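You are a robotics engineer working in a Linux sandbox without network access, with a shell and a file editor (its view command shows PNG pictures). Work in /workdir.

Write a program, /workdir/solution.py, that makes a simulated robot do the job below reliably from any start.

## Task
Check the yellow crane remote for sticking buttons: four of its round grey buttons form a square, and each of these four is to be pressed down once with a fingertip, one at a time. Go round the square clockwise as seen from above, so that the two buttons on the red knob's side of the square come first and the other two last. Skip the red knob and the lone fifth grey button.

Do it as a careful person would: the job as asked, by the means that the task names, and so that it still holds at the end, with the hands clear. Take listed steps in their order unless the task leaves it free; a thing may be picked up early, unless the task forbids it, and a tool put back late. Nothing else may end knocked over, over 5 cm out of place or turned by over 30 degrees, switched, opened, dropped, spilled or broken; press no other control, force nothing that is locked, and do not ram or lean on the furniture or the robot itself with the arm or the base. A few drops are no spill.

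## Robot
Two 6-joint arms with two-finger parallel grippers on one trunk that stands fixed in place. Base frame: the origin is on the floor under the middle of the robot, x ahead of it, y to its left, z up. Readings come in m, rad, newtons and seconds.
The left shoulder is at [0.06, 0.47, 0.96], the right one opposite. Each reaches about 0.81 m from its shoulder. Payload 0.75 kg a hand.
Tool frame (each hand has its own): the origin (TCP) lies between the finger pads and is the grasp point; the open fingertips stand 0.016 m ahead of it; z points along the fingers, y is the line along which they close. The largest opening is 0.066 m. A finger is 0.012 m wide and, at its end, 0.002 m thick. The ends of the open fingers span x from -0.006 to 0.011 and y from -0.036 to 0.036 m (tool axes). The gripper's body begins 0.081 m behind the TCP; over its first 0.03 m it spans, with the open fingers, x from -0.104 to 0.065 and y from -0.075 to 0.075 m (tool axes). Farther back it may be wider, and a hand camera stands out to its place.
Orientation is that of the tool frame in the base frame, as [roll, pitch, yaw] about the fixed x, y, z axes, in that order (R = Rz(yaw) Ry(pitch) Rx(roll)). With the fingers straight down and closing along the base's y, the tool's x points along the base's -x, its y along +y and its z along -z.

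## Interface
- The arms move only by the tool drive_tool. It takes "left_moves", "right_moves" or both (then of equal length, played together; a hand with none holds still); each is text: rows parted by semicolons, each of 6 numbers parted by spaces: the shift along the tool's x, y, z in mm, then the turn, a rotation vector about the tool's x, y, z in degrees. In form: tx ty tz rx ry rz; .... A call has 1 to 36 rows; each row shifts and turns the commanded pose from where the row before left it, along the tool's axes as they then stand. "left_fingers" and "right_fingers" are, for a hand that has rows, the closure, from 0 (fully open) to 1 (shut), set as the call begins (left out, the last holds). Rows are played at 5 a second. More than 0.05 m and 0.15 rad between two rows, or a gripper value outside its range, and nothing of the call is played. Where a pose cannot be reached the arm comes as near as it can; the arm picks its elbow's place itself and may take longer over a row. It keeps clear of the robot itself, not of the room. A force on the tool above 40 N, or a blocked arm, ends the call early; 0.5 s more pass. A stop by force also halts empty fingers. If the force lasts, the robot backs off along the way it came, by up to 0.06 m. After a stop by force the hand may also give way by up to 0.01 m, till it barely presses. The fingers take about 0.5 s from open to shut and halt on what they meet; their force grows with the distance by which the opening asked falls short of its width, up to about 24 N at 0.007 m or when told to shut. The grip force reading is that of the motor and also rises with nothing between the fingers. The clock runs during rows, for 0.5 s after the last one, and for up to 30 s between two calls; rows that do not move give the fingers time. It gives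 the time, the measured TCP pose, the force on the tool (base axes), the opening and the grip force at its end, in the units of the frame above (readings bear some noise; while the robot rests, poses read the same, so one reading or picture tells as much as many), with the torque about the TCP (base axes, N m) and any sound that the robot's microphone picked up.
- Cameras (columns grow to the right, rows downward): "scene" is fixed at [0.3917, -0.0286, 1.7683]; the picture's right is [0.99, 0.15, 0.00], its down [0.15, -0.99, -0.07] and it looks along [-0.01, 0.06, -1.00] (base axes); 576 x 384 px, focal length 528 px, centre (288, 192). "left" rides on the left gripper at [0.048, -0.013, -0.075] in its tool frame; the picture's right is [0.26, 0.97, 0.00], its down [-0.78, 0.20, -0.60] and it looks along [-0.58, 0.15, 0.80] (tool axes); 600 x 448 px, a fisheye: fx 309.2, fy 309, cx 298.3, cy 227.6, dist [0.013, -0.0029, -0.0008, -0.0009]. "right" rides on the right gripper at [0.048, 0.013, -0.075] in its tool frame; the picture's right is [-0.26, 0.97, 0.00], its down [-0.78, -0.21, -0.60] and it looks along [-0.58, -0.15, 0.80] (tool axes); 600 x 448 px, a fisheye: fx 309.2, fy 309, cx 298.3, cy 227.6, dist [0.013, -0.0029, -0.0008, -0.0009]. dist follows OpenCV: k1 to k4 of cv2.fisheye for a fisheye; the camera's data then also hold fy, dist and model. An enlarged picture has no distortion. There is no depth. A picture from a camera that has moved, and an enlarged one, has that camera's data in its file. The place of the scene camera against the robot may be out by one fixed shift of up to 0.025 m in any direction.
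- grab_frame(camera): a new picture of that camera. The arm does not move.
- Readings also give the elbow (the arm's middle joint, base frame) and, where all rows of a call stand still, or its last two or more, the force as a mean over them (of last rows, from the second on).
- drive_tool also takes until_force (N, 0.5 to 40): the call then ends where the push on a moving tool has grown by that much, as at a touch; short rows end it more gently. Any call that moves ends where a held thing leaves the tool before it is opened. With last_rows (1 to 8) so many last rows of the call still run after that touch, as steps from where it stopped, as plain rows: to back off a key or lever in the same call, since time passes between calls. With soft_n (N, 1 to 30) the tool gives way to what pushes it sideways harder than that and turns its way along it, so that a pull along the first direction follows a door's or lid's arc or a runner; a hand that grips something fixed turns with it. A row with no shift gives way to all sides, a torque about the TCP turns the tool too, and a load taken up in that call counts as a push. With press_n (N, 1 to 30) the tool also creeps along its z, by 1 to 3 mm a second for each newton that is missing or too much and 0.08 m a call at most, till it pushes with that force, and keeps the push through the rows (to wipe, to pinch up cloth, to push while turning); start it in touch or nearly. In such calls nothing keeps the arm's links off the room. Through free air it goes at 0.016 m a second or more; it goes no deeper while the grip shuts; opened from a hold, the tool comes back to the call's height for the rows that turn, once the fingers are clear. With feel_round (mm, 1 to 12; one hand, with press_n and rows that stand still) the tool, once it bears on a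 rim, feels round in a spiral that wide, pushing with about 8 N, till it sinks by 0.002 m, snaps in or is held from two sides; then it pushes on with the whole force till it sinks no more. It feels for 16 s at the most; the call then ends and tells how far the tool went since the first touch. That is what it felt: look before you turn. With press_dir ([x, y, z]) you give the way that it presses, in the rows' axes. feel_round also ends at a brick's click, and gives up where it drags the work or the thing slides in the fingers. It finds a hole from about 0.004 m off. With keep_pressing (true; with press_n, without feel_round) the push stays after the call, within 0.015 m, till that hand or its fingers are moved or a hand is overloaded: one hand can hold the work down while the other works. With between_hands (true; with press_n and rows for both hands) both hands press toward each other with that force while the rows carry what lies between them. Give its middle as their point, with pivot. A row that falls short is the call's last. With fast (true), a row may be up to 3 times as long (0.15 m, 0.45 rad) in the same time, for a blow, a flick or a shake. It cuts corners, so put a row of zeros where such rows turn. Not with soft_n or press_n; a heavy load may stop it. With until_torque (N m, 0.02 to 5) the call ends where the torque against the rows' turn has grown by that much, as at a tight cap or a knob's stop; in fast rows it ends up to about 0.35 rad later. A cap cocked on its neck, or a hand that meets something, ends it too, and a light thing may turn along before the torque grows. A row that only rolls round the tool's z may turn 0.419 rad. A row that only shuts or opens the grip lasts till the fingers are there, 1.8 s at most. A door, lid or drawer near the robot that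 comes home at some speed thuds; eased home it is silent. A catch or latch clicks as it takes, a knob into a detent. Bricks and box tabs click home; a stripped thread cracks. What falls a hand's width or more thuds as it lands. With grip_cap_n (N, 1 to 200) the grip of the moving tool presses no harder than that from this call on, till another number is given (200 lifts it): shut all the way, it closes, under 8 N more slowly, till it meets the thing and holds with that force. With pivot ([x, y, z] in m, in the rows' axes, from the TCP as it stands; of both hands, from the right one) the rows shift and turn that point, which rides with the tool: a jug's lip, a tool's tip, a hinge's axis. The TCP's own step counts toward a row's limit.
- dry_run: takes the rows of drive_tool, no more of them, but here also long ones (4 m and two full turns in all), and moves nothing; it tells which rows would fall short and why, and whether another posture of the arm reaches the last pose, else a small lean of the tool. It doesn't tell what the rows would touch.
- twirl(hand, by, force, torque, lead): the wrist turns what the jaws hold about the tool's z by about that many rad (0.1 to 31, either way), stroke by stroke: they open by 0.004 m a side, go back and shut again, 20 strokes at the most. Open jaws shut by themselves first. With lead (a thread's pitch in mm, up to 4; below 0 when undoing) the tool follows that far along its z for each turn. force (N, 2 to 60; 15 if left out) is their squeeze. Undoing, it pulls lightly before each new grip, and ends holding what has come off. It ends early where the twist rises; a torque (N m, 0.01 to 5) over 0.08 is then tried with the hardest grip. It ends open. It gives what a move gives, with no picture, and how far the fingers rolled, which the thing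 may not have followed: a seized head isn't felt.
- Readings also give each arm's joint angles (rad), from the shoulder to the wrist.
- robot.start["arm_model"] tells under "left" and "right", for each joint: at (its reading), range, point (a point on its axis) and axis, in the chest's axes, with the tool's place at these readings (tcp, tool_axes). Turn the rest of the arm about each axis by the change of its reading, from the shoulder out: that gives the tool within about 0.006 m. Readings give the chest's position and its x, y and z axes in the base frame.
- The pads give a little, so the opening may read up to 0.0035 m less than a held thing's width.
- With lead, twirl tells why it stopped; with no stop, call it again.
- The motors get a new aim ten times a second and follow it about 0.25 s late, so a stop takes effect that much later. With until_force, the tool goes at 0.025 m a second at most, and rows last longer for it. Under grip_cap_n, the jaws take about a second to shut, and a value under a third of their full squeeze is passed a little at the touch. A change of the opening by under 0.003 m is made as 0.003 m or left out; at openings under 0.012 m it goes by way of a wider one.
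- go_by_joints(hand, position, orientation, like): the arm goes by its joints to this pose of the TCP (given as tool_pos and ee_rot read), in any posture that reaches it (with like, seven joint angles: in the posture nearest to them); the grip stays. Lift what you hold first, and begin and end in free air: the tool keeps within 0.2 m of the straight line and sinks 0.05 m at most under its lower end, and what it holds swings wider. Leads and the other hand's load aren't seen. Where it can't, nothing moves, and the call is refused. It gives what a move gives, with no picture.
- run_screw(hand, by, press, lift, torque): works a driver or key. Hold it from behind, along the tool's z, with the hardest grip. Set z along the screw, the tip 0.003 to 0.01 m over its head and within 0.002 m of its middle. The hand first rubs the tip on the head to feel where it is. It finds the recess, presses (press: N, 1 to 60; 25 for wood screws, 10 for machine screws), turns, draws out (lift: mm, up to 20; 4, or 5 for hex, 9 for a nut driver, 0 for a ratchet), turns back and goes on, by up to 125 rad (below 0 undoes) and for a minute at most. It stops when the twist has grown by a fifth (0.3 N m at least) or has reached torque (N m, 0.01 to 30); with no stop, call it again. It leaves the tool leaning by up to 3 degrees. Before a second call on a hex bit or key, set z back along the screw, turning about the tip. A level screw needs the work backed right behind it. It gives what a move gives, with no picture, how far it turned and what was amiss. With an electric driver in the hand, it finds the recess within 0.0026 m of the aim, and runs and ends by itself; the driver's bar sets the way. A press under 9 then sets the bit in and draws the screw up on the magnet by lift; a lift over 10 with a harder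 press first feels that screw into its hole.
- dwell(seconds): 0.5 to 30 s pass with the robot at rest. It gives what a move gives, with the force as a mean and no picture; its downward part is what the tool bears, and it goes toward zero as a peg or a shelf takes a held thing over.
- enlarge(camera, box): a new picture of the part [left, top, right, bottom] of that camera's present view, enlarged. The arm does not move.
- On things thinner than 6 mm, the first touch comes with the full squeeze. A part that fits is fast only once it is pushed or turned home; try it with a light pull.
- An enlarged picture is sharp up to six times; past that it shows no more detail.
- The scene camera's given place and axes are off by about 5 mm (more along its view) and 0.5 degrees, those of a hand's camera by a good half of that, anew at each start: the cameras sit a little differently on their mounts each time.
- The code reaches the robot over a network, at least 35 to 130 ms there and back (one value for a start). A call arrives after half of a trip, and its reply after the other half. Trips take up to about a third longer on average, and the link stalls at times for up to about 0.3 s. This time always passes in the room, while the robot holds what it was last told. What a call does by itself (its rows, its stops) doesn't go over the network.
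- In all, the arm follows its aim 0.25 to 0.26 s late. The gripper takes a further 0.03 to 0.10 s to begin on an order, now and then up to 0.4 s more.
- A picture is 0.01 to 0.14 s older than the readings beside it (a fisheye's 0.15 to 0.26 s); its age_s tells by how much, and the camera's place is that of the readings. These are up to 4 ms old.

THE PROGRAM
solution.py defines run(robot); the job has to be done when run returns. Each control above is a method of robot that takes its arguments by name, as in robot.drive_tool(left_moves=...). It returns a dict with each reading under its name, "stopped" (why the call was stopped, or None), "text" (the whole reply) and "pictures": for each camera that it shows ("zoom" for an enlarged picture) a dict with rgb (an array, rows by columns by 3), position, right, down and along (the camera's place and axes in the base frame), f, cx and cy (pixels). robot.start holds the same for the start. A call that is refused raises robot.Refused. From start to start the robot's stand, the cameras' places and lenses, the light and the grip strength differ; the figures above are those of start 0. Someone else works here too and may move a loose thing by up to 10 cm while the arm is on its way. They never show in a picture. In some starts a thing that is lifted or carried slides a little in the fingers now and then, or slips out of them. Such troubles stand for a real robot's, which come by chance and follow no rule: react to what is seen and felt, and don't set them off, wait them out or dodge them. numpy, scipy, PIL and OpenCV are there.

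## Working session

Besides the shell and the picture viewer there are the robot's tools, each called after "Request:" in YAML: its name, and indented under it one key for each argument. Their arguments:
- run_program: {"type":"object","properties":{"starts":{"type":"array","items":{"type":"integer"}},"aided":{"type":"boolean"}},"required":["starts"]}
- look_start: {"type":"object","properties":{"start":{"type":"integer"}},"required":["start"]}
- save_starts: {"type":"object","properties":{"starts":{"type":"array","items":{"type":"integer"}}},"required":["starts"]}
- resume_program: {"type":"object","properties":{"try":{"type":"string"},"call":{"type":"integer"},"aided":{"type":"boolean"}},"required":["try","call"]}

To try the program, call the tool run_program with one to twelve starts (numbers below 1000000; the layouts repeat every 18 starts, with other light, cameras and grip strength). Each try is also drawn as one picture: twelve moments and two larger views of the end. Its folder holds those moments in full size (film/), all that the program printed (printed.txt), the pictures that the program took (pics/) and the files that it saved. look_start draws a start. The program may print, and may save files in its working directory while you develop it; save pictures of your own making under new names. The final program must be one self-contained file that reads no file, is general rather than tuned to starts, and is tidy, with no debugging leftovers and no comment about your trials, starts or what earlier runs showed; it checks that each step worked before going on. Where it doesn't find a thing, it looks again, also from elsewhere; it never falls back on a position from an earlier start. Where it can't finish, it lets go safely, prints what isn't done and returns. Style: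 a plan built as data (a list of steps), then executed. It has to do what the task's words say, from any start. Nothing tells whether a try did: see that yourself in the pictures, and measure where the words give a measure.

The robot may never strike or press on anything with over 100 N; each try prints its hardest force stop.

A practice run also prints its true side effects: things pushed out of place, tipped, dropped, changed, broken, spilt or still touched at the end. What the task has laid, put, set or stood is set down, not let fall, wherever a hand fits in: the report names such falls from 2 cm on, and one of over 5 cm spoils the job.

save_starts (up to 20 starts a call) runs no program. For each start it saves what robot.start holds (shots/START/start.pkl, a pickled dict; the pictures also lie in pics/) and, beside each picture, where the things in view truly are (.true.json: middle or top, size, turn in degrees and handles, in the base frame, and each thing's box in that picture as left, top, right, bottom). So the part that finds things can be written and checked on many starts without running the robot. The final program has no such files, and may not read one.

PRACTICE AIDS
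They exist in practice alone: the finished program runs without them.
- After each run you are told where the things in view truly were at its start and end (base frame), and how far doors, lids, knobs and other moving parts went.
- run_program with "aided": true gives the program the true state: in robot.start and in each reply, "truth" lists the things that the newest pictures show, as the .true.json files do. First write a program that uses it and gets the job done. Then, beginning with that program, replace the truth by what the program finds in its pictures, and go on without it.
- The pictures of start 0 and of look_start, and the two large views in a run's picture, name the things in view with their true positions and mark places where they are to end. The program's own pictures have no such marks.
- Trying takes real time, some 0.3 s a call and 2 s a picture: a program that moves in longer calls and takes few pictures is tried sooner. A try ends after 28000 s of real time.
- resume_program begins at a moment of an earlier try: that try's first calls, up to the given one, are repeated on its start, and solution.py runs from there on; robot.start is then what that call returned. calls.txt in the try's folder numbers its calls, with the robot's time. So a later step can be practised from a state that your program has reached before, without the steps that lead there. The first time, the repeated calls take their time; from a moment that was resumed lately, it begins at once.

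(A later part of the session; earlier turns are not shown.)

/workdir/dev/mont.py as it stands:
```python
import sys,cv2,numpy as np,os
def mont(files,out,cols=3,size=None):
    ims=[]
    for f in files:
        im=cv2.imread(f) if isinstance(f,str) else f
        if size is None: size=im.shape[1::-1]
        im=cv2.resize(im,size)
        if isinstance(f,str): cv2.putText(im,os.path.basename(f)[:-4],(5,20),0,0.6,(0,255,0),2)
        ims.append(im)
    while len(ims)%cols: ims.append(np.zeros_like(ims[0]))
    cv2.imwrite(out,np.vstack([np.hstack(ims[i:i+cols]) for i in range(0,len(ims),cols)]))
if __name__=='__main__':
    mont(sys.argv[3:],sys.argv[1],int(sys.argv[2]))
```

Request:
run_program:
  starts: [2,3,4,5,6,7,8,9]
  aided: true

```text
start 2: the program ran to its end; ended at 48 s after 42 calls; force stops 0; side effects: none; picture: runs/009_start2/film.png
truly, at the start (base frame, m): crane remote up button middle [0.441, -0.015, 0.971], slid to -0.0 (shut 0.0, open 0.004); crane remote down button middle [0.427, 0.011, 0.971], slid to -0.0 (shut 0.0, open 0.004); crane remote right button middle [0.467, 0.032, 0.971], slid to -0.0 (shut 0.0, open 0.004); crane remote left button middle [0.481, 0.006, 0.971], slid to -0.0 (shut 0.0, open 0.004); crane remote horn button middle [0.514, 0.04, 0.971], slid to -0.0 (shut 0.0, open 0.004); crane remote stop switch middle [0.394, -0.024, 0.979], turned to -0.0 degrees (shut 0.0, open 60.0); thread tape middle [0.43, 0.105, 0.939], turned 150.0 degrees; M16 x 30 hex bolt middle [0.45, -0.08, 0.95], turned 90.0 degrees; crane remote middle [0.46, 0.012, 0.955], turned -152.0 degrees; beam clamp middle [0.434, -0.232, 0.955], turned 131.0 degrees; paper towel middle [0.399, 0.267, 0.934], its own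 corners [[0.432, 0.23, 0.934], [0.425, 0.309, 0.934], [0.366, 0.304, 0.934], [0.373, 0.225, 0.934]], 100% lying open; gas hose middle [0.524, -0.177, 0.938]; adjustable spanner middle [0.476, 0.3, 0.944], turned 100.0 degrees; beam clamp middle [0.522, -0.27, 0.955], turned 123.0 degrees; green screwdriver middle [0.615, 0.239, 0.945], turned 6.0 degrees; steel rod middle [0.58, 0.159, 0.934], turned -180.0 degrees
truly, at the end (base frame, m): crane remote up button middle [0.442, -0.016, 0.971], slid to -0.0 (shut 0.0, open 0.004); crane remote down button middle [0.428, 0.01, 0.971], slid to -0.0 (shut 0.0, open 0.004); crane remote right button middle [0.468, 0.031, 0.971], slid to -0.0 (shut 0.0, open 0.004); crane remote left button middle [0.482, 0.005, 0.971], slid to -0.0 (shut 0.0, open 0.004); crane remote horn button middle [0.515, 0.039, 0.971], slid to -0.0 (shut 0.0, open 0.004); crane remote stop switch middle [0.394, -0.025, 0.979], turned to 0.0 degrees (shut 0.0, open 60.0); paper towel middle [0.399, 0.267, 0.934], its own corners [[0.432, 0.23, 0.934], [0.425, 0.309, 0.934], [0.366, 0.304, 0.934], [0.373, 0.225, 0.934]], 100% lying open; beam clamp middle [0.434, -0.232, 0.955], turned 131.0 degrees; thread tape middle [0.43, 0.105, 0.939], turned 150.0 degrees; adjustable spanner middle [0.476, 0.3, 0.944], turned 100.0 degrees; M16 x 30 hex bolt middle [0.45, -0.08, 0.95], turned 90.0 degrees; beam clamp middle [0.522, -0.27, 0.955], turned 123.0 degrees; gas hose middle [0.524, -0.177, 0.938]; crane remote middle [0.461, 0.01, 0.955], turned -152.0 degrees; grey screwdriver middle [0.556, 0.341, 0.944], turned 80.0 degrees; green screwdriver middle [0.615, 0.239, 0.945], turned 6.0 degrees
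truly, parts that move: crane remote up button slides from 0 (shut) to 4 (open) mm: -0 at the start, -0 to 4 on the way, -0 at the end; crane remote down button slides from 0 (shut) to 4 (open) mm: -0 at the start, -0 to 4 on the way, -0 at the end; crane remote right button slides from 0 (shut) to 4 (open) mm: -0 at the start, -0 to 4 on the way, -0 at the end; crane remote left button slides from 0 (shut) to 4 (open) mm: -0 at the start, -0 to 4 on the way, -0 at the end; crane remote horn button slides from 0 (shut) to 4 (open) mm: -0 at the start, -0 to -0 on the way, -0 at the end; crane remote stop switch turns from 0 (shut) to 60 (open) degrees: -0 at the start, -0 to -0 on the way, 0 at the end
Button 1 went 4.0 mm down and clicked.
Button 1 came back up.
Button 2 went 4.0 mm down and clicked.
Button 2 came back up.
Button 3 went 4.0 mm down and clicked.
Button 3 came back up.
Button 4 went 4.1 mm down and clicked.
Button 4 came back up.
Each of the four buttons was pressed once, clockwise.

start 3: the program ran to its end; ended at 48 s after 40 calls; force stops 0; side effects: none; picture: runs/009_start3/film.png
truly, at the start (base frame, m): crane remote up button middle [0.491, -0.015, 0.971], slid to -0.0 (shut 0.0, open 0.004); crane remote down button middle [0.477, 0.011, 0.971], slid to -0.0 (shut 0.0, open 0.004); crane remote right button middle [0.517, 0.032, 0.971], slid to -0.0 (shut 0.0, open 0.004); crane remote left button middle [0.531, 0.006, 0.971], slid to -0.0 (shut 0.0, open 0.004); crane remote horn button middle [0.564, 0.04, 0.971], slid to -0.0 (shut 0.0, open 0.004); crane remote stop switch middle [0.444, -0.024, 0.979], turned to -0.0 degrees (shut 0.0, open 60.0); thread tape middle [0.48, 0.105, 0.939], turned 150.0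 degrees; M16 x 30 hex bolt middle [0.5, -0.08, 0.95], turned 90.0 degrees; paper towel middle [0.449, 0.267, 0.934], its own corners [[0.482, 0.23, 0.934], [0.475, 0.309, 0.934], [0.416, 0.304, 0.934], [0.423, 0.225, 0.934]], 100% lying open; crane remote middle [0.51, 0.012, 0.955], turned -152.0 degrees; beam clamp middle [0.484, -0.232, 0.955], turned 131.0 degrees; adjustable spanner middle [0.526, 0.3, 0.944], turned 100.0 degrees; gas hose middle [0.574, -0.177, 0.938]; beam clamp middle [0.572, -0.27, 0.955], turned 123.0 degrees; green screwdriver middle [0.665, 0.239, 0.945], turned 6.0 degrees; steel rod middle [0.63, 0.159, 0.934], turned -180.0 degrees
truly, at the end (base frame, m): crane remote up button middle [0.492, -0.017, 0.971], slid to -0.0 (shut 0.0, open 0.004); crane remote down button middle [0.478, 0.01, 0.971], slid to -0.0 (shut 0.0, open 0.004); crane remote right button middle [0.518, 0.031, 0.971], slid to -0.0 (shut 0.0, open 0.004); crane remote left button middle [0.532, 0.005, 0.971], slid to -0.0 (shut 0.0, open 0.004); crane remote horn button middle [0.565, 0.039, 0.971], slid to -0.0 (shut 0.0, open 0.004); crane remote stop switch middle [0.445, -0.025, 0.979], turned to 0.0 degrees (shut 0.0, open 60.0); paper towel middle [0.449, 0.267, 0.934], its own corners [[0.482, 0.23, 0.934], [0.475, 0.309, 0.934], [0.416, 0.304, 0.934], [0.423, 0.225, 0.934]], 100% lying open; beam clamp middle [0.484, -0.232, 0.955], turned 131.0 degrees; thread tape middle [0.48, 0.105, 0.939], turned 150.0 degrees; M16 x 30 hex bolt middle [0.5, -0.08, 0.95], turned 90.0 degrees; adjustable spanner middle [0.526, 0.3, 0.944], turned 100.0 degrees; gas hose middle [0.574, -0.177, 0.938]; beam clamp middle [0.572, -0.27, 0.955], turned 123.0 degrees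; crane remote middle [0.511, 0.01, 0.955], turned -152.0 degrees; grey screwdriver middle [0.606, 0.341, 0.944], turned 80.0 degrees; green screwdriver middle [0.665, 0.239, 0.945], turned 6.0 degrees
truly, parts that move: crane remote up button slides from 0 (shut) to 4 (open) mm: -0 at the start, -0 to 4 on the way, -0 at the end; crane remote down button slides from 0 (shut) to 4 (open) mm: -0 at the start, -0 to 4 on the way, -0 at the end; crane remote right button slides from 0 (shut) to 4 (open) mm: -0 at the start, -0 to 4 on the way, -0 at the end; crane remote left button slides from 0 (shut) to 4 (open) mm: -0 at the start, -0 to 4 on the way, -0 at the end; crane remote horn button slides from 0 (shut) to 4 (open) mm: -0 at the start, -0 to -0 on the way, -0 at the end; crane remote stop switch turns from 0 (shut) to 60 (open) degrees: -0 at the start, -0 to -0 on the way, 0 at the end
Button 1 went 4.3 mm down and clicked.
Button 1 came back up.
Button 2 went 4.0 mm down and clicked.
Button 2 came back up.
Button 3 went 4.0 mm down and clicked.
Button 3 came back up.
Button 4 went 4.0 mm down and clicked.
Button 4 came back up.
Each of the four buttons was pressed once, clockwise.

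start 4: the program ran to its end; ended at 59 s after 52 calls; force stops 0; side effects: none; picture: runs/009_start4/film.png
truly, at the start (base frame, m): crane remote up button middle [0.441, 0.035, 0.971], slid to -0.0 (shut 0.0, open 0.004); crane remote down button middle [0.427, 0.061, 0.971], slid to -0.0 (shut 0.0, open 0.004); crane remote right button middle [0.467, 0.082, 0.971], slid to -0.0 (shut 0.0, open 0.004); crane remote left button middle [0.481, 0.056, 0.971], slid to -0.0 (shut 0.0, open 0.004); crane remote horn button middle [0.514, 0.09, 0.971], slid to -0.0 (shut 0.0, open 0.004); crane remote stop switch middle [0.394, 0.026, 0.979], turned to -0.0 degrees (shut 0.0, open 60.0); M16 x 30 hex bolt middle [0.45, -0.03, 0.95], turned 90.0 degrees; beam clamp middle [0.434, -0.182, 0.955], turned 131.0 degrees; thread tape middle [0.43, 0.155, 0.939], turned 150.0 degrees; crane remote middle [0.46, 0.062, 0.955], turned -152.0 degrees; paper towel middle [0.399, 0.317, 0.934], its own corners [[0.432, 0.28, 0.934], [0.425, 0.359, 0.934], [0.366, 0.354, 0.934], [0.373, 0.275, 0.934]], 100% lying open; gas hose middle [0.524, -0.127, 0.938]; adjustable spanner middle [0.476, 0.35, 0.944], turned 100.0 degrees; beam clamp middle [0.522, -0.22, 0.955], turned 123.0 degrees; green screwdriver middle [0.615, 0.289, 0.945], turned 6.0 degrees; steel rod middle [0.58, 0.209, 0.934], turned -180.0 degrees
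truly, at the end (base frame, m): crane remote up button middle [0.442, 0.034, 0.971], slid to -0.0 (shut 0.0, open 0.004); crane remote down button middle [0.428, 0.061, 0.971], slid to -0.0 (shut 0.0, open 0.004); crane remote right button middle [0.467, 0.082, 0.971], slid to -0.0 (shut 0.0, open 0.004); crane remote left button middle [0.481, 0.055, 0.971], slid to -0.0 (shut 0.0, open 0.004); crane remote horn button middle [0.514, 0.09, 0.971], slid to -0.0 (shut 0.0, open 0.004); crane remote stop switch middle [0.394, 0.026, 0.979], turned to 0.0 degrees (shut 0.0, open 60.0); beam clamp middle [0.434, -0.182, 0.955], turned 131.0 degrees; paper towel middle [0.399, 0.317, 0.934], its own corners [[0.432, 0.28, 0.934], [0.425, 0.359, 0.934], [0.366, 0.354, 0.934], [0.373, 0.275, 0.934]], 100% lying open; M16 x 30 hex bolt middle [0.45, -0.03, 0.95], turned 90.0 degrees; adjustable spanner middle [0.476, 0.35, 0.944], turned 100.0 degrees; beam clamp middle [0.522, -0.22, 0.955], turned 123.0 degrees; gas hose middle [0.524, -0.127, 0.938]; thread tape middle [0.43, 0.155, 0.939], turned 150.0 degrees; grey screwdriver middle [0.556, 0.391, 0.944], turned 80.0 degrees; crane remote middle [0.46, 0.061, 0.955], turned -152.0 degrees; green screwdriver middle [0.615, 0.289, 0.945], turned 6.0 degrees
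truly, parts that move: crane remote up button slides from 0 (shut) to 4 (open) mm: -0 at the start, -0 to 4 on the way, -0 at the end; crane remote down button slides from 0 (shut) to 4 (open) mm: -0 at the start, -0 to 4 on the way, -0 at the end; crane remote right button slides from 0 (shut) to 4 (open) mm: -0 at the start, -0 to 4 on the way, -0 at the end; crane remote left button slides from 0 (shut) to 4 (open) mm: -0 at the start, -0 to 4 on the way, -0 at the end; crane remote horn button slides from 0 (shut) to 4 (open) mm: -0 at the start, -0 to -0 on the way, -0 at the end; crane remote stop switch turns from 0 (shut) to 60 (open) degrees: -0 at the start, -0 to -0 on the way, 0 at the end
Looking again: the right arm fell short.
Looking again: the right arm fell short.
Looking again: the right arm fell short.
Button 1 went 4.0 mm down and clicked.
Button 1 came back up.
Button 2 went 3.9 mm down and clicked.
Button 2 came back up.
Button 3 went 4.0 mm down and clicked.
Button 3 came back up.
Button 4 went 4.0 mm down and clicked.
Button 4 came back up.
Each of the four buttons was pressed once, clockwise.

start 5: the program ran to its end; ended at 49 s after 44 calls; force stops 0; side effects: none; picture: runs/009_start5/film.png
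truly, at the start (base frame, m): crane remote up button middle [0.441, -0.015, 0.971], slid to -0.0 (shut 0.0, open 0.004); crane remote down button middle [0.427, 0.011, 0.971], slid to -0.0 (shut 0.0, open 0.004); crane remote right button middle [0.467, 0.032, 0.971], slid to -0.0 (shut 0.0, open 0.004); crane remote left button middle [0.481, 0.006, 0.971], slid to -0.0 (shut 0.0, open 0.004); crane remote horn button middle [0.514, 0.04, 0.971], slid to -0.0 (shut 0.0, open 0.004); crane remote stop switch middle [0.394, -0.024, 0.979], turned to -0.0 degrees (shut 0.0, open 60.0); M16 x 30 hex bolt middle [0.45, -0.08, 0.95], turned 90.0 degrees; thread tape middle [0.43, 0.105, 0.939], turned 150.0 degrees; beam clamp middle [0.434, -0.232, 0.955], turned 131.0 degrees; crane remote middle [0.46, 0.012, 0.955], turned -152.0 degrees; paper towel middle [0.399, 0.267, 0.934], its own corners [[0.432, 0.23, 0.934], [0.425, 0.309, 0.934], [0.366, 0.304, 0.934], [0.373, 0.225, 0.934]], 100% lying open; gas hose middle [0.524, -0.177, 0.938]; adjustable spanner middle [0.476, 0.3, 0.944], turned 100.0 degrees; beam clamp middle [0.522, -0.27, 0.955], turned 123.0 degrees; green screwdriver middle [0.615, 0.239, 0.945], turned 6.0 degrees; steel rod middle [0.58, 0.159, 0.934], turned -180.0 degrees
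truly, at the end (base frame, m): crane remote up button middle [0.442, -0.017, 0.971], slid to -0.0 (shut 0.0, open 0.004); crane remote down button middle [0.428, 0.01, 0.971], slid to -0.0 (shut 0.0, open 0.004); crane remote right button middle [0.468, 0.031, 0.971], slid to -0.0 (shut 0.0, open 0.004); crane remote left button middle [0.482, 0.004, 0.971], slid to -0.0 (shut 0.0, open 0.004); crane remote horn button middle [0.515, 0.039, 0.971], slid to -0.0 (shut 0.0, open 0.004); crane remote stop switch middle [0.395, -0.025, 0.979], turned to 0.0 degrees (shut 0.0, open 60.0); beam clamp middle [0.434, -0.232, 0.955], turned 131.0 degrees; paper towel middle [0.399, 0.267, 0.934], its own corners [[0.432, 0.23, 0.934], [0.425, 0.309, 0.934], [0.366, 0.304, 0.934], [0.373, 0.225, 0.934]], 100% lying open; M16 x 30 hex bolt middle [0.45, -0.08, 0.95], turned 90.0 degrees; adjustable spanner middle [0.476, 0.3, 0.944], turned 100.0 degrees; beam clamp middle [0.522, -0.27, 0.955], turned 123.0 degrees; thread tape middle [0.43, 0.105, 0.939], turned 150.0 degrees; gas hose middle [0.524, -0.177, 0.938]; crane remote middle [0.461, 0.01, 0.955], turned -152.0 degrees; grey screwdriver middle [0.556, 0.341, 0.944], turned 80.0 degrees; green screwdriver middle [0.615, 0.239, 0.945], turned 6.0 degrees
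truly, parts that move: crane remote up button slides from 0 (shut) to 4 (open) mm: -0 at the start, -0 to 4 on the way, -0 at the end; crane remote down button slides from 0 (shut) to 4 (open) mm: -0 at the start, -0 to 4 on the way, -0 at the end; crane remote right button slides from 0 (shut) to 4 (open) mm: -0 at the start, -0 to 4 on the way, -0 at the end; crane remote left button slides from 0 (shut) to 4 (open) mm: -0 at the start, -0 to 4 on the way, -0 at the end; crane remote horn button slides from 0 (shut) to 4 (open) mm: -0 at the start, -0 to -0 on the way, -0 at the end; crane remote stop switch turns from 0 (shut) to 60 (open) degrees: -0 at the start, -0 to -0 on the way, 0 at the end
Button 1 went 4.1 mm down and clicked.
Button 1 came back up.
Button 2 went 4.0 mm down and clicked.
Button 2 came back up.
Button 3 went 3.9 mm down and clicked.
Button 3 came back up.
Button 4 went 4.1 mm down and clicked.
Button 4 came back up.
Each of the four buttons was pressed once, clockwise.

start 6: the program ran to its end; ended at 36 s after 30 calls; force stops 0; side effects: none; picture: runs/009_start6/film.png
truly, at the start (base frame, m): crane remote up button middle [0.491, -0.015, 0.971], slid to -0.0 (shut 0.0, open 0.004); crane remote down button middle [0.477, 0.011, 0.971], slid to -0.0 (shut 0.0, open 0.004); crane remote right button middle [0.517, 0.032, 0.971], slid to -0.0 (shut 0.0, open 0.004); crane remote left button middle [0.531, 0.006, 0.971], slid to -0.0 (shut 0.0, open 0.004); crane remote horn button middle [0.564, 0.04, 0.971], slid to -0.0 (shut 0.0, open 0.004); crane remote stop switch middle [0.444, -0.024, 0.979], turned to -0.0 degrees (shut 0.0, open 60.0); thread tape middle [0.48, 0.105, 0.939], turned 150.0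 degrees; M16 x 30 hex bolt middle [0.5, -0.08, 0.95], turned 90.0 degrees; beam clamp middle [0.484, -0.232, 0.955], turned 131.0 degrees; paper towel middle [0.449, 0.267, 0.934], its own corners [[0.482, 0.23, 0.934], [0.475, 0.309, 0.934], [0.416, 0.304, 0.934], [0.423, 0.225, 0.934]], 100% lying open; crane remote middle [0.51, 0.012, 0.955], turned -152.0 degrees; gas hose middle [0.574, -0.177, 0.938]; adjustable spanner middle [0.526, 0.3, 0.944], turned 100.0 degrees; beam clamp middle [0.572, -0.27, 0.955], turned 123.0 degrees; green screwdriver middle [0.665, 0.239, 0.945], turned 6.0 degrees; steel rod middle [0.63, 0.159, 0.934], turned -180.0 degrees
truly, at the end (base frame, m): crane remote up button middle [0.491, -0.015, 0.971], slid to -0.0 (shut 0.0, open 0.004); crane remote down button middle [0.477, 0.011, 0.971], slid to -0.0 (shut 0.0, open 0.004); crane remote right button middle [0.517, 0.032, 0.971], slid to -0.0 (shut 0.0, open 0.004); crane remote left button middle [0.531, 0.006, 0.971], slid to -0.0 (shut 0.0, open 0.004); crane remote horn button middle [0.564, 0.04, 0.971], slid to -0.0 (shut 0.0, open 0.004); crane remote stop switch middle [0.444, -0.024, 0.979], turned to -0.0 degrees (shut 0.0, open 60.0); paper towel middle [0.449, 0.267, 0.934], its own corners [[0.482, 0.23, 0.934], [0.475, 0.309, 0.934], [0.416, 0.304, 0.934], [0.423, 0.225, 0.934]], 100% lying open; beam clamp middle [0.484, -0.232, 0.955], turned 131.0 degrees; thread tape middle [0.48, 0.105, 0.939], turned 150.0 degrees; adjustable spanner middle [0.526, 0.3, 0.944], turned 100.0 degrees; M16 x 30 hex bolt middle [0.5, -0.08, 0.95], turned 90.0 degrees; beam clamp middle [0.572, -0.27, 0.955], turned 123.0 degrees; gas hose middle [0.574, -0.177, 0.938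]; crane remote middle [0.51, 0.012, 0.955], turned -152.0 degrees; grey screwdriver middle [0.606, 0.341, 0.944], turned 80.0 degrees; green screwdriver middle [0.665, 0.239, 0.945], turned 6.0 degrees
truly, parts that move: crane remote up button slides from 0 (shut) to 4 (open) mm: -0 at the start, -0 to -0 on the way, -0 at the end; crane remote down button slides from 0 (shut) to 4 (open) mm: -0 at the start, -0 to -0 on the way, -0 at the end; crane remote right button slides from 0 (shut) to 4 (open) mm: -0 at the start, -0 to -0 on the way, -0 at the end; crane remote left button slides from 0 (shut) to 4 (open) mm: -0 at the start, -0 to -0 on the way, -0 at the end; crane remote horn button slides from 0 (shut) to 4 (open) mm: -0 at the start, -0 to -0 on the way, -0 at the end; crane remote stop switch turns from 0 (shut) to 60 (open) degrees: -0 at the start, -0 to -0 on the way, -0 at the end
Looking again: the hand's camera does not show the remote and the fingertip.
Looking again: the hand's camera does not show the remote and the fingertip.
Looking again: the hand's camera does not show the remote and the fingertip.
Looking again: the hand's camera does not show the remote and the fingertip.
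Looking again: the hand's camera does not show the remote and the fingertip.
Could not bring a hand near it: it failed again and again. Not done: bring a hand near it; press button 1; see that button 1 comes back up; press button 2; see that button 2 comes back up; press button 3; see that button 3 comes back up; press button 4; see that button 4 comes back up; take the hands clear.

start 7: the program ran to its end; ended at 49 s after 42 calls; force stops 0; side effects: none; picture: runs/009_start7/film.png
truly, at the start (base frame, m): crane remote up button middle [0.441, 0.035, 0.971], slid to -0.0 (shut 0.0, open 0.004); crane remote down button middle [0.427, 0.061, 0.971], slid to -0.0 (shut 0.0, open 0.004); crane remote right button middle [0.467, 0.082, 0.971], slid to -0.0 (shut 0.0, open 0.004); crane remote left button middle [0.481, 0.056, 0.971], slid to -0.0 (shut 0.0, open 0.004); crane remote horn button middle [0.514, 0.09, 0.971], slid to -0.0 (shut 0.0, open 0.004); crane remote stop switch middle [0.394, 0.026, 0.979], turned to -0.0 degrees (shut 0.0, open 60.0); thread tape middle [0.43, 0.155, 0.939], turned 150.0 degrees; paper towel middle [0.399, 0.317, 0.934], its own corners [[0.432, 0.28, 0.934], [0.425, 0.359, 0.934], [0.366, 0.354, 0.934], [0.373, 0.275, 0.934]], 100% lying open; M16 x 30 hex bolt middle [0.45, -0.03, 0.95], turned 90.0 degrees; beam clamp middle [0.434, -0.182, 0.955], turned 131.0 degrees; crane remote middle [0.46, 0.062, 0.955], turned -152.0 degrees; adjustable spanner middle [0.476, 0.35, 0.944], turned 100.0 degrees; gas hose middle [0.524, -0.127, 0.938]; green screwdriver middle [0.615, 0.289, 0.945], turned 6.0 degrees; beam clamp middle [0.522, -0.22, 0.955], turned 123.0 degrees; steel rod middle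 [0.58, 0.209, 0.934], turned -180.0 degrees
truly, at the end (base frame, m): crane remote up button middle [0.443, 0.032, 0.971], slid to -0.0 (shut 0.0, open 0.004); crane remote down button middle [0.429, 0.059, 0.971], slid to -0.0 (shut 0.0, open 0.004); crane remote right button middle [0.469, 0.08, 0.971], slid to -0.0 (shut 0.0, open 0.004); crane remote left button middle [0.483, 0.053, 0.971], slid to -0.0 (shut 0.0, open 0.004); crane remote horn button middle [0.516, 0.088, 0.971], slid to -0.0 (shut 0.0, open 0.004); crane remote stop switch middle [0.396, 0.024, 0.979], turned to 0.0 degrees (shut 0.0, open 60.0); paper towel middle [0.399, 0.317, 0.934], its own corners [[0.432, 0.28, 0.934], [0.425, 0.359, 0.934], [0.366, 0.354, 0.934], [0.373, 0.275, 0.934]], 100% lying open; beam clamp middle [0.434, -0.182, 0.955], turned 131.0 degrees; adjustable spanner middle [0.476, 0.35, 0.944], turned 100.0 degrees; thread tape middle [0.43, 0.155, 0.939], turned 150.0 degrees; M16 x 30 hex bolt middle [0.45, -0.03, 0.95], turned 90.0 degrees; beam clamp middle [0.522, -0.22, 0.955], turned 123.0 degrees; grey screwdriver middle [0.556, 0.391, 0.944], turned 80.0 degrees; gas hose middle [0.524, -0.127, 0.938]; green screwdriver middle [0.615, 0.289, 0.945], turned 6.0 degrees; crane remote middle [0.462, 0.059, 0.955], turned -152.0 degrees
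truly, parts that move: crane remote up button slides from 0 (shut) to 4 (open) mm: -0 at the start, -0 to 4 on the way, -0 at the end; crane remote down button slides from 0 (shut) to 4 (open) mm: -0 at the start, -0 to 4 on the way, -0 at the end; crane remote right button slides from 0 (shut) to 4 (open) mm: -0 at the start, -0 to 4 on the way, -0 at the end; crane remote left button slides from 0 (shut) to 4 (open) mm: -0 at the start, -0 to 4 on the way, -0 at the end; crane remote horn button slides from 0 (shut) to 4 (open) mm: -0 at the start, -0 to -0 on the way, -0 at the end; crane remote stop switch turns from 0 (shut) to 60 (open) degrees: -0 at the start, -0 to -0 on the way, 0 at the end
Button 1 went 4.0 mm down and clicked.
Button 1 came back up.
Button 2 went 3.9 mm down and clicked.
Button 2 came back up.
Button 3 went 4.0 mm down and clicked.
Button 3 came back up.
Button 4 went 4.1 mm down and clicked.
Button 4 came back up.
Each of the four buttons was pressed once, clockwise.

start 8: the program ran to its end; ended at 52 s after 42 calls; force stops 0; side effects: none; picture: runs/009_start8/film.png
truly, at the start (base frame, m): crane remote up button middle [0.441, -0.015, 0.971], slid to -0.0 (shut 0.0, open 0.004); crane remote down button middle [0.427, 0.011, 0.971], slid to -0.0 (shut 0.0, open 0.004); crane remote right button middle [0.467, 0.032, 0.971], slid to -0.0 (shut 0.0, open 0.004); crane remote left button middle [0.481, 0.006, 0.971], slid to -0.0 (shut 0.0, open 0.004); crane remote horn button middle [0.514, 0.04, 0.971], slid to -0.0 (shut 0.0, open 0.004); crane remote stop switch middle [0.394, -0.024, 0.979], turned to -0.0 degrees (shut 0.0, open 60.0); thread tape middle [0.43, 0.105, 0.939], turned 150.0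 degrees; M16 x 30 hex bolt middle [0.45, -0.08, 0.95], turned 90.0 degrees; beam clamp middle [0.434, -0.232, 0.955], turned 131.0 degrees; paper towel middle [0.399, 0.267, 0.934], its own corners [[0.432, 0.23, 0.934], [0.425, 0.309, 0.934], [0.366, 0.304, 0.934], [0.373, 0.225, 0.934]], 100% lying open; crane remote middle [0.46, 0.012, 0.955], turned -152.0 degrees; gas hose middle [0.524, -0.177, 0.938]; adjustable spanner middle [0.476, 0.3, 0.944], turned 100.0 degrees; beam clamp middle [0.522, -0.27, 0.955], turned 123.0 degrees; green screwdriver middle [0.615, 0.239, 0.945], turned 6.0 degrees; steel rod middle [0.58, 0.159, 0.934], turned -180.0 degrees
truly, at the end (base frame, m): crane remote up button middle [0.442, -0.017, 0.971], slid to -0.0 (shut 0.0, open 0.004); crane remote down button middle [0.428, 0.01, 0.971], slid to -0.0 (shut 0.0, open 0.004); crane remote right button middle [0.468, 0.031, 0.971], slid to -0.0 (shut 0.0, open 0.004); crane remote left button middle [0.482, 0.005, 0.971], slid to -0.0 (shut 0.0, open 0.004); crane remote horn button middle [0.515, 0.039, 0.971], slid to -0.0 (shut 0.0, open 0.004); crane remote stop switch middle [0.395, -0.025, 0.979], turned to 0.0 degrees (shut 0.0, open 60.0); paper towel middle [0.399, 0.267, 0.934], its own corners [[0.432, 0.23, 0.934], [0.425, 0.309, 0.934], [0.366, 0.304, 0.934], [0.373, 0.225, 0.934]], 100% lying open; beam clamp middle [0.434, -0.232, 0.955], turned 131.0 degrees; thread tape middle [0.43, 0.105, 0.939], turned 150.0 degrees; adjustable spanner middle [0.476, 0.3, 0.944], turned 100.0 degrees; M16 x 30 hex bolt middle [0.45, -0.08, 0.95], turned 90.0 degrees; beam clamp middle [0.522, -0.27, 0.955], turned 123.0 degrees; gas hose middle [0.524, -0.177, 0.938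]; grey screwdriver middle [0.556, 0.341, 0.944], turned 80.0 degrees; crane remote middle [0.461, 0.01, 0.955], turned -152.0 degrees; steel rod middle [0.58, 0.159, 0.934], turned -180.0 degrees
truly, parts that move: crane remote up button slides from 0 (shut) to 4 (open) mm: -0 at the start, -0 to 4 on the way, -0 at the end; crane remote down button slides from 0 (shut) to 4 (open) mm: -0 at the start, -0 to 4 on the way, -0 at the end; crane remote right button slides from 0 (shut) to 4 (open) mm: -0 at the start, -0 to 4 on the way, -0 at the end; crane remote left button slides from 0 (shut) to 4 (open) mm: -0 at the start, -0 to 4 on the way, -0 at the end; crane remote horn button slides from 0 (shut) to 4 (open) mm: -0 at the start, -0 to -0 on the way, -0 at the end; crane remote stop switch turns from 0 (shut) to 60 (open) degrees: -0 at the start, -0 to -0 on the way, 0 at the end
Button 1 went 3.9 mm down and clicked.
Button 1 came back up.
Button 2 went 4.1 mm down and clicked.
Button 2 came back up.
Button 3 went 3.9 mm down and clicked.
Button 3 came back up.
Button 4 went 3.9 mm down and clicked.
Button 4 came back up.
Each of the four buttons was pressed once, clockwise.

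start 9: the program ran to its end; ended at 59 s after 50 calls; force stops 0; side effects: none; picture: runs/009_start9/film.png
truly, at the start (base frame, m): crane remote up button middle [0.491, -0.015, 0.971], slid to -0.0 (shut 0.0, open 0.004); crane remote down button middle [0.477, 0.011, 0.971], slid to -0.0 (shut 0.0, open 0.004); crane remote right button middle [0.517, 0.033, 0.971], slid to -0.0 (shut 0.0, open 0.004); crane remote left button middle [0.531, 0.006, 0.971], slid to -0.0 (shut 0.0, open 0.004); crane remote horn button middle [0.564, 0.04, 0.971], slid to -0.0 (shut 0.0, open 0.004); crane remote stop switch middle [0.444, -0.023, 0.979], turned to -0.0 degrees (shut 0.0, open 60.0); thread tape middle [0.48, 0.105, 0.939], turned 150.0 degrees; M16 x 30 hex bolt middle [0.5, -0.08, 0.95], turned 90.0 degrees; beam clamp middle [0.484, -0.232, 0.955], turned 131.0 degrees; paper towel middle [0.449, 0.267, 0.934], its own corners [[0.482, 0.23, 0.934], [0.475, 0.31, 0.934], [0.415, 0.304, 0.934], [0.422, 0.225, 0.934]], 100% lying open; crane remote middle [0.51, 0.012, 0.955], turned -152.0 degrees; gas hose middle [0.574, -0.177, 0.938]; adjustable spanner middle [0.526, 0.3, 0.944], turned 100.0 degrees; beam clamp middle [0.572, -0.27, 0.955], turned 123.0 degrees; green screwdriver middle [0.665, 0.239, 0.945], turned 6.0 degrees; steel rod middle [0.63, 0.159, 0.934], turned -180.0 degrees
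truly, at the end (base frame, m): crane remote up button middle [0.491, -0.015, 0.971], slid to -0.0 (shut 0.0, open 0.004); crane remote down button middle [0.477, 0.011, 0.971], slid to -0.0 (shut 0.0, open 0.004); crane remote right button middle [0.517, 0.033, 0.971], slid to -0.0 (shut 0.0, open 0.004); crane remote left button middle [0.531, 0.006, 0.971], slid to -0.0 (shut 0.0, open 0.004); crane remote horn button middle [0.564, 0.04, 0.971], slid to -0.0 (shut 0.0, open 0.004); crane remote stop switch middle [0.444, -0.023, 0.979], turned to 0.0 degrees (shut 0.0, open 60.0); paper towel middle [0.449, 0.267, 0.934], its own corners [[0.482, 0.23, 0.934], [0.475, 0.31, 0.934], [0.415, 0.304, 0.934], [0.422, 0.225, 0.934]], 100% lying open; beam clamp middle [0.484, -0.232, 0.955], turned 131.0 degrees; thread tape middle [0.48, 0.105, 0.939], turned 150.0 degrees; adjustable spanner middle [0.526, 0.3, 0.944], turned 100.0 degrees; M16 x 30 hex bolt middle [0.5, -0.08, 0.95], turned 90.0 degrees; beam clamp middle [0.572, -0.27, 0.955], turned 123.0 degrees; gas hose middle [0.574, -0.177, 0.938]; crane remote middle [0.51, 0.012, 0.955], turned -152.0 degrees; grey screwdriver middle [0.606, 0.341, 0.944], turned 80.0 degrees; green screwdriver middle [0.665, 0.239, 0.945], turned 6.0 degrees
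truly, parts that move: crane remote up button slides from 0 (shut) to 4 (open) mm: -0 at the start, -0 to 4 on the way, -0 at the end; crane remote down button slides from 0 (shut) to 4 (open) mm: -0 at the start, -0 to 4 on the way, -0 at the end; crane remote right button slides from 0 (shut) to 4 (open) mm: -0 at the start, -0 to 4 on the way, -0 at the end; crane remote left button slides from 0 (shut) to 4 (open) mm: -0 at the start, -0 to 3.9 on the way, -0 at the end; crane remote horn button slides from 0 (shut) to 4 (open) mm: -0 at the start, -0 to -0 on the way, -0 at the end; crane remote stop switch turns from 0 (shut) to 60 (open) degrees: -0 at the start, -0 to -0 on the way, 0 at the end
Button 1 went 4.1 mm down and clicked.
Button 1 came back up.
Button 2 went 4.0 mm down and clicked.
Button 2 came back up.
Button 3 went 4.1 mm down and clicked.
Button 3 came back up.
Button 4 went 3.8 mm down and clicked.
Button 4 came back up.
Each of the four buttons was pressed once, clockwise.
```

```bash
cd /workdir && echo ---4; grep -v '    fit' runs/009_start4/diag.txt | head -20; echo ---6; head -24 runs/009_start6/diag.txt; for s in 2 3 4 5 6 7 8 9; do echo $s; grep -h -m1 'drive right' runs/009_start$s/diag.txt; grep -h tip runs/009_start$s/diag.txt; done; python3 - <<'EOF'
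import pickle,numpy as np
for s in range(18):
    d=pickle.load(open(f'shots/{s}/start.pkl','rb'))
    print(s,d['left_tool_pos'],d['right_tool_pos'],d['right_joint angles'])
EOF
```

```text
---4
1 grab scene up=-0.0 down=-0.0 right=-0.0 left=-0.0 horn=-0.0 remote [460.  62. 955.] -152.0
2 drive right t 1.4 pos [ 281.2  -67.5 1152.2] F [ -8.9 -16.  -12.2] heard None stop None
3 grab scene up=-0.0 down=-0.0 right=-0.0 left=-0.0 horn=-0.0 remote [460.  62. 955.] -152.0
4 drive right t 2.6 pos [ 281.1  -68.5 1153.3] F [ -9.4 -15.9 -12.4] heard None stop None
5 grab scene up=-0.0 down=-0.0 right=-0.0 left=-0.0 horn=-0.0 remote [460.  62. 955.] -152.0
6 drive right t 4.0 pos [ 281.6  -68.9 1153.7] F [-0.9 -1.2  0.6] heard None stop None
7 grab scene up=-0.0 down=-0.0 right=-0.0 left=-0.0 horn=-0.0 remote [460.  62. 955.] -152.0
8 drive right t 6.6 pos [ 283.8 -182.5 1150.6] F [10.2 13.9 11.3] heard None stop None
9 drive left t 9.6 pos [ 411.3   71.  1104. ] F [ 0.6 -3.8  7.1] heard None stop None
10 grab left up=-0.0 down=-0.0 right=-0.0 left=-0.0 horn=-0.0 remote [460.  62. 955.] -152.0
11 drive left t 11.8 pos [ 411.7   70.7 1102.7] F [-1.1  0.5  3.6] heard None stop None
12 grab left up=-0.0 down=-0.0 right=-0.0 left=-0.0 horn=-0.0 remote [460.  62. 955.] -152.0
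    tip [ 1.3 -3.2 -0.6]
13 grab left up=-0.0 down=-0.0 right=-0.0 left=-0.0 horn=-0.0 remote [460.  62. 955.] -152.0
14 drive left t 15.2 pos [ 449.8   34.3 1016. ] F [-0.7  1.   3.6] heard None stop None
15 grab left up=-0.0 down=-0.0 right=-0.0 left=-0.0 horn=-0.0 remote [460.  62. 955.] -152.0
    miss 0 [ 8.9 -1.2 28.7] corr [0. 0. 0.]
16 drive left t 17.8 pos [ 440.    31.5 1014.2] F [ 3.6 -3.2  6.9] heard None stop None
17 grab left up=-0.0 down=-0.0 right=-0.0 left=-0.0 horn=-0.0 remote [460.  62. 955.] -152.0
    miss 0 [-1.1  1.  27.1] corr [-5.9 -2.  -0.4]
---6
1 grab scene up=-0.0 down=-0.0 right=-0.0 left=-0.0 horn=-0.0 remote [510.  12. 955.] -152.0
    fit [ 23  25  25  22  24  40 114] [ 25  25  25  25  24  40 121] share 0.96 sound True moved [  4.6  -2.3 -11.5] [ 0.1 -0.2  0.4]
    fit [ 23  26  25  23  24  40 114] [ 25  26  25  25  24  40 121] share 0.96 sound True moved [-2.3  2.7 11. ] [ 0.  -0.3  0.4]
    fit [ 23  25  25  22  24  40 114] [ 25  25  25  25  24  40 121] share 0.96 sound True moved [ 11.3  -7.  -33.2] [ 0.1 -0.1  0.3]
    fit [ 23  25  25  22  24  40 114] [ 25  25  25  25  24  40 121] share 0.96 sound True moved [  4.5  -5.5 -11.5] [ 0.1 -0.2 -2.1]
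    fit [ 23  25  25  22  24  40 114] [ 25  25  25  25  24  40 121] share 0.96 sound True moved [  4.6   1.  -11.5] [ 0.1 -0.2  2.9]
    fit [ 23  26  25  23  24  40 114] [ 25  26  25  25  24  40 121] share 0.96 sound True moved [-2.2 -0.2 11.1] [ 0.  -0.3 -2.1]
2 drive left t 2.8 pos [ 270.4  227.2 1156. ] F [  8.4 -13.2  11. ] heard None stop None
3 drive right t 6.0 pos [ 459.1  -69.4 1089.8] F [2.  3.9 6.8] heard None stop None
4 grab right up=-0.0 down=-0.0 right=-0.0 left=-0.0 horn=-0.0 remote [510.  12. 955.] -152.0
5 drive right t 8.2 pos [ 459.3  -69.5 1088. ] F [0.5 0.1 4.9] heard None stop None
6 grab right up=-0.0 down=-0.0 right=-0.0 left=-0.0 horn=-0.0 remote [510.  12. 955.] -152.0
    tip [ 1.3  2.8 -1. ]
7 grab right up=-0.0 down=-0.0 right=-0.0 left=-0.0 horn=-0.0 remote [510.  12. 955.] -152.0
    fit [17 11 10 14  5  7 60] [ 22  22  22  22  22  40 119] share 0.46 sound False moved [-15.7  -1.3   0.9] [-0.4  2.1 -1.8]
    fit [15 13  9 13  6  8 63] [ 22  22  22  22  22  40 118] share 0.47 sound False moved [-18.7  -0.5   1.1] [-0.2  1.9 -1.7]
    fit [18 10  8 15  7  7 61] [ 22  22  22  22  22  40 120] share 0.47 sound False moved [-12.9  -2.2   0.8] [-0.4  2.  -1.7]
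    fit [15 13 10 16  5 11 61] [ 22  22  22  22  22  40 114] share 0.50 sound False moved [-16.9   0.2   1.2] [-0.   1.8 -1.7]
    fit [21  1  3 21 14  6 67] [ 22  22  22  22  22  40 124] share 0.49 sound False moved [-10.4  -4.1   2.2] [ 5.   1.2 -1.6]
    fit [17  2  2 16  9 18 90] [ 22  23  23  22  22  40 124] share 0.56 sound False moved [-2.2 10.9  6.7] [13.2  3.6 -0. ]
8 drive right t 10.9 pos [ 430.3 -103.7 1112.6] F [12.9 13.7  8. ] heard None stop None
9 grab right up=-0.0 down=-0.0 right=-0.0 left=-0.0 horn=-0.0 remote [510.  12. 955.] -152.0
    fit [ 20   9  10  17   1  40 102] [ 23  23  22  23  23  40 124] share 0.72 sound False moved [ 20.4   7.  -14.5] [ 1.6  0.2 -3.3]
    fit [ 20   9   9  17   1  40 103] [ 23  23  22  23  23  40 124] share 0.72 sound False moved [ 16.8   5.  -10.1] [ 1.6  0.2 -3.3]
2
2 drive right t 2.7 pos [ 280.1 -207.  1154.8] F [ 9.9 14.1 11.4] heard None stop None
    tip [ 0.7 -1.5 -1.3]
3
2 drive right t 2.8 pos [ 279.3 -199.9 1153.4] F [10.  12.9 11.2] heard None stop None
    tip [-2.5 -0.3  1.9]
4
2 drive right t 1.4 pos [ 281.2  -67.5 1152.2] F [ -8.9 -16.  -12.2] heard None stop None
    tip [ 1.3 -3.2 -0.6]
5
2 drive right t 2.7 pos [ 274.2 -215.9 1154.5] F [ 9.1 12.7 10.3] heard None stop None
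    tip [ 1.3 -0.3  6.2]
6
3 drive right t 6.0 pos [ 459.1  -69.4 1089.8] F [2.  3.9 6.8] heard None stop None
    tip [ 1.3  2.8 -1. ]
7
2 drive right t 2.7 pos [ 279.8 -198.2 1154.3] F [11.  14.4 12.1] heard None stop None
    tip [-2.5 -2.8  2.5]
8
2 drive right t 2.9 pos [ 273.8 -219.1 1156.5] F [ 8.8 12.8 11.7] heard None stop None
    tip [ 0.3  0.3 -4. ]
9
2 drive right t 2.7 pos [ 268.8 -231.7 1156.1] F [ 9.4 12.4 11.4] heard None stop None
    tip None
    tip [ 0.6  2.2 -5.8]
0 [0.3135, 0.1657, 1.1291] [0.2704, -0.1047, 1.1286] [1.047, 0.279, 0.0, 0.963, 0.002, 1.911, 1.045]
1 [0.314, 0.1637, 1.129] [0.2805, -0.0742, 1.1283] [1.063, 0.442, 0.0, 0.71, 0.002, 2.005, 1.059]
2 [0.27, 0.1071, 1.1297] [0.2766, -0.0888, 1.1295] [1.054, 0.358, 0.0, 0.841, 0.0, 1.953, 1.051]
3 [0.2697, 0.1083, 1.1294] [0.2783, -0.0823, 1.1287] [1.058, 0.394, 0.0, 0.785, 0.0, 1.976, 1.056]
4 [0.2945, 0.1978, 1.1677] [0.2828, -0.0654, 1.1286] [1.068, 0.497, 0.0, 0.613, 0.0, 2.044, 1.065]
5 [0.2573, 0.1343, 1.1515] [0.2736, -0.0974, 1.1288] [1.051, 0.316, 0.0, 0.908, 0.002, 1.93, 1.047]
6 [0.269, 0.1103, 1.1292] [0.2638, -0.1196, 1.1293] [1.044, 0.209, 0.0, 1.065, 0.0, 1.878, 1.044]
7 [0.2971, 0.193, 1.1302] [0.2785, -0.0803, 1.1289] [1.059, 0.405, 0.0, 0.768, 0.002, 1.981, 1.056]
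8 [0.2633, 0.1225, 1.1293] [0.2722, -0.1012, 1.1291] [1.049, 0.297, 0.0, 0.939, 0.002, 1.918, 1.047]
9 [0.2629, 0.1238, 1.1292] [0.2671, -0.1135, 1.1299] [1.045, 0.237, 0.0, 1.023, 0.0, 1.892, 1.044]
10 [0.2615, 0.1257, 1.1295] [0.2794, -0.0776, 1.1288] [1.059, 0.421, 0.0, 0.744, 0.002, 1.991, 1.059]
11 [0.266, 0.1161, 1.1288] [0.267, -0.1136, 1.1295] [1.044, 0.239, 0.0, 1.021, 0.0, 1.894, 1.042]
12 [0.298, 0.1922, 1.1298] [0.2754, -0.0922, 1.1294] [1.052, 0.34, 0.0, 0.867, 0.002, 1.944, 1.049]
13 [0.2685, 0.1107, 1.1291] [0.2737, -0.0961, 1.1286] [1.051, 0.321, 0.0, 0.901, 0.002, 1.934, 1.051]
14 [0.2613, 0.1247, 1.1286] [0.2862, -0.0494, 1.1284] [1.077, 0.675, 0.0, 0.288, 0.0, 2.192, 1.075]
15 [0.2622, 0.1259, 1.1292] [0.2781, -0.0843, 1.1285] [1.056, 0.382, 0.0, 0.803, 0.0, 1.967, 1.052]
16 [0.269, 0.1093, 1.1286] [0.2739, -0.0964, 1.1291] [1.051, 0.319, 0.0, 0.901, 0.0, 1.932, 1.049]
17 [0.2627, 0.1238, 1.1294] [0.2721, -0.1018, 1.1291] [1.049, 0.293, 0.0, 0.941, 0.0, 1.92, 1.045]
```

```bash
cd /workdir && ls runs/009_start6/pics | head -20; python3 dev/mont.py dev/a.png 2 runs/009_start6/pics/005_left.png runs/009_start6/pics/007_left.png runs/009_start6/pics/008_left.png runs/009_start6/pics/010_left.png
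```

```text
000_left.json
000_left.png
000_right.json
000_right.png
000_scene.json
000_scene.png
001_scene.json
001_scene.png
005_right.json
005_right.png
007_right.json
007_right.png
008_right.json
008_right.png
010_right.json
010_right.png
011_scene.json
011_scene.png
013_right.json
013_right.png[ WARN:0@0.007] global loadsave.cpp:275 findDecoder imread_('runs/009_start6/pics/005_left.png'): can't open/read file: check file path/integrity
Traceback (most recent call last):
  File "/workdir/dev/mont.py", line 13, in <module>
    mont(sys.argv[3:],sys.argv[1],int(sys.argv[2]))
    ~~~~^^^^^^^^^^^^^^^^^^^^^^^^^^^^^^^^^^^^^^^^^^^
  File "/workdir/dev/mont.py", line 6, in mont
    if size is None: size=im.shape[1::-1]
                          ^^^^^^^^
AttributeError: 'NoneType' object has no attribute 'shape'
```

```bash
cd /workdir && python3 dev/mont.py dev/a.png 2 runs/009_start6/pics/005_right.png runs/009_start6/pics/007_right.png runs/009_start6/pics/008_right.png runs/009_start6/pics/010_right.png; grep -n -v '    fit' runs/009_start9/diag.txt | head -30; cat dev/t1.py
```

```text
1:1 grab scene up=-0.0 down=-0.0 right=-0.0 left=-0.0 horn=-0.0 remote [510.  12. 955.] -152.0
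8:2 drive right t 2.7 pos [ 268.8 -231.7 1156.1] F [ 9.4 12.4 11.4] heard None stop None
9:3 drive left t 5.9 pos [ 447.8   58.1 1095.7] F [-2.7  0.3  4.6] heard None stop None
10:4 grab left up=-0.0 down=-0.0 right=-0.0 left=-0.0 horn=-0.0 remote [510.  12. 955.] -152.0
11:5 drive left t 7.9 pos [ 448.8   57.9 1094.2] F [ 1.8 -4.6  7.3] heard None stop None
12:6 grab left up=-0.0 down=-0.0 right=-0.0 left=-0.0 horn=-0.0 remote [510.  12. 955.] -152.0
13:    tip None
14:7 grab left up=-0.0 down=-0.0 right=-0.0 left=-0.0 horn=-0.0 remote [510.  12. 955.] -152.0
21:8 drive left t 10.6 pos [ 416.1   92.3 1117.4] F [ 13.1 -16.1   8. ] heard None stop None
22:9 drive left t 13.4 pos [ 416.4   92.8 1117.1] F [ 3.3 -3.3  2.6] heard None stop None
23:10 grab left up=-0.0 down=-0.0 right=-0.0 left=-0.0 horn=-0.0 remote [510.  12. 955.] -152.0
24:11 drive left t 15.6 pos [ 416.1   92.6 1117. ] F [ 1.7 -2.2  3.2] heard None stop None
25:12 grab left up=-0.0 down=-0.0 right=-0.0 left=-0.0 horn=-0.0 remote [510.  12. 955.] -152.0
26:    tip [ 0.6  2.2 -5.8]
27:13 grab left up=-0.0 down=-0.0 right=-0.0 left=-0.0 horn=-0.0 remote [510.  12. 955.] -152.0
34:14 drive left t 19.6 pos [ 489.9   -9.2 1015.2] F [ 3.8 -4.3  8.1] heard None stop None
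35:15 grab left up=-0.0 down=-0.0 right=-0.0 left=-0.0 horn=-0.0 remote [510.  12. 955.] -152.0
37:    miss 0 [ 2.3  2.  28.7] corr [0. 0. 0.]
38:16 drive left t 22.0 pos [ 488.5  -13.3 1016.3] F [ 4.2 -4.2  7.7] heard None stop None
39:17 grab left up=-0.0 down=-0.0 right=-0.0 left=-0.0 horn=-0.0 remote [510.  12. 955.] -152.0
41:    miss 0 [-0.7 -1.  29.4] corr [-0.8 -2.  -0. ]
42:18 drive left t 23.7 pos [488.9 -13.3 995.5] F [ 4.  -3.5  7.1] heard None stop None
43:19 grab left up=-0.0 down=-0.0 right=-0.0 left=-0.0 horn=-0.0 remote [510.  12. 955.] -152.0
45:    miss 0 [-0.6 -1.3  8.3] corr [-0.8 -2.  -0. ]
46:20 drive left t 25.5 pos [489.7 -14.7 985.3] F [ 6.9 -7.2 11.4] heard click stop None
47:21 grab left up=4.0 down=-0.0 right=-0.0 left=-0.0 horn=-0.0 remote [510.  12. 955.] -152.0
49:    depth 4.1
50:22 drive left t 27.4 pos [ 488.   -13.1 1009.3] F [-10.3  13.8  -8.6] heard None stop None
51:23 grab left up=-0.0 down=-0.0 right=-0.0 left=-0.0 horn=-0.0 remote [510.  12. 955.] -152.0
53:    depth 0.1
import sys,pickle,json,time; sys.path.insert(0,'dev')
import vis; from vis import *; from mont import mont
np.set_printoptions(precision=4, suppress=True, linewidth=200)
def draw(pic,v,fit,sc=1,skip=None):
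    im=cv2.resize(np.ascontiguousarray(pic['rgb'][:,:,::-1]),None,fx=sc,fy=sc,interpolation=cv2.INTER_CUBIC)
    if fit is None: return im
    pts,n,found,us,st=match_edges(v,fit.pose,2,skip)
    px=v.project(fit.pose(pts)); hit=st&(np.abs(((px-found)*n).sum(1))<1.2)
    for q,u,h in zip(px,us,hit):
        if np.abs(q).max()<2000: cv2.circle(im,np.int32(((q+0.5)*sc-0.5)*16),16,(0,200,0) if h else (0,0,255) if u else (255,100,0),-1,16,4)
    return im
if __name__=='__main__':
  ims=[]
  for f in sys.argv[1:]:
    for tag,r in pickle.load(open(f,'rb')):
      for cam,p in r.get('pictures',{}).items():
        if cam=='right' or (tag=='start' and cam=='left'): continue
        v=View(p); t=time.time(); fit=search(v,v.camera.R.T,0.08 if v.fisheye else 0.01)
        if fit is None: print(cam,None); continue
        W=v.camera@fit.pose
        print(cam,round(fit.share,2),fit.hits,W.p,np.degrees(Rotation.from_matrix(W.R).as_euler('xyz')).round(1),round(time.time()-t,2))
        if cam=='left': ims.append(draw(p,v,fit)[:260])
  mont(ims,'dev/a.png',3)
```

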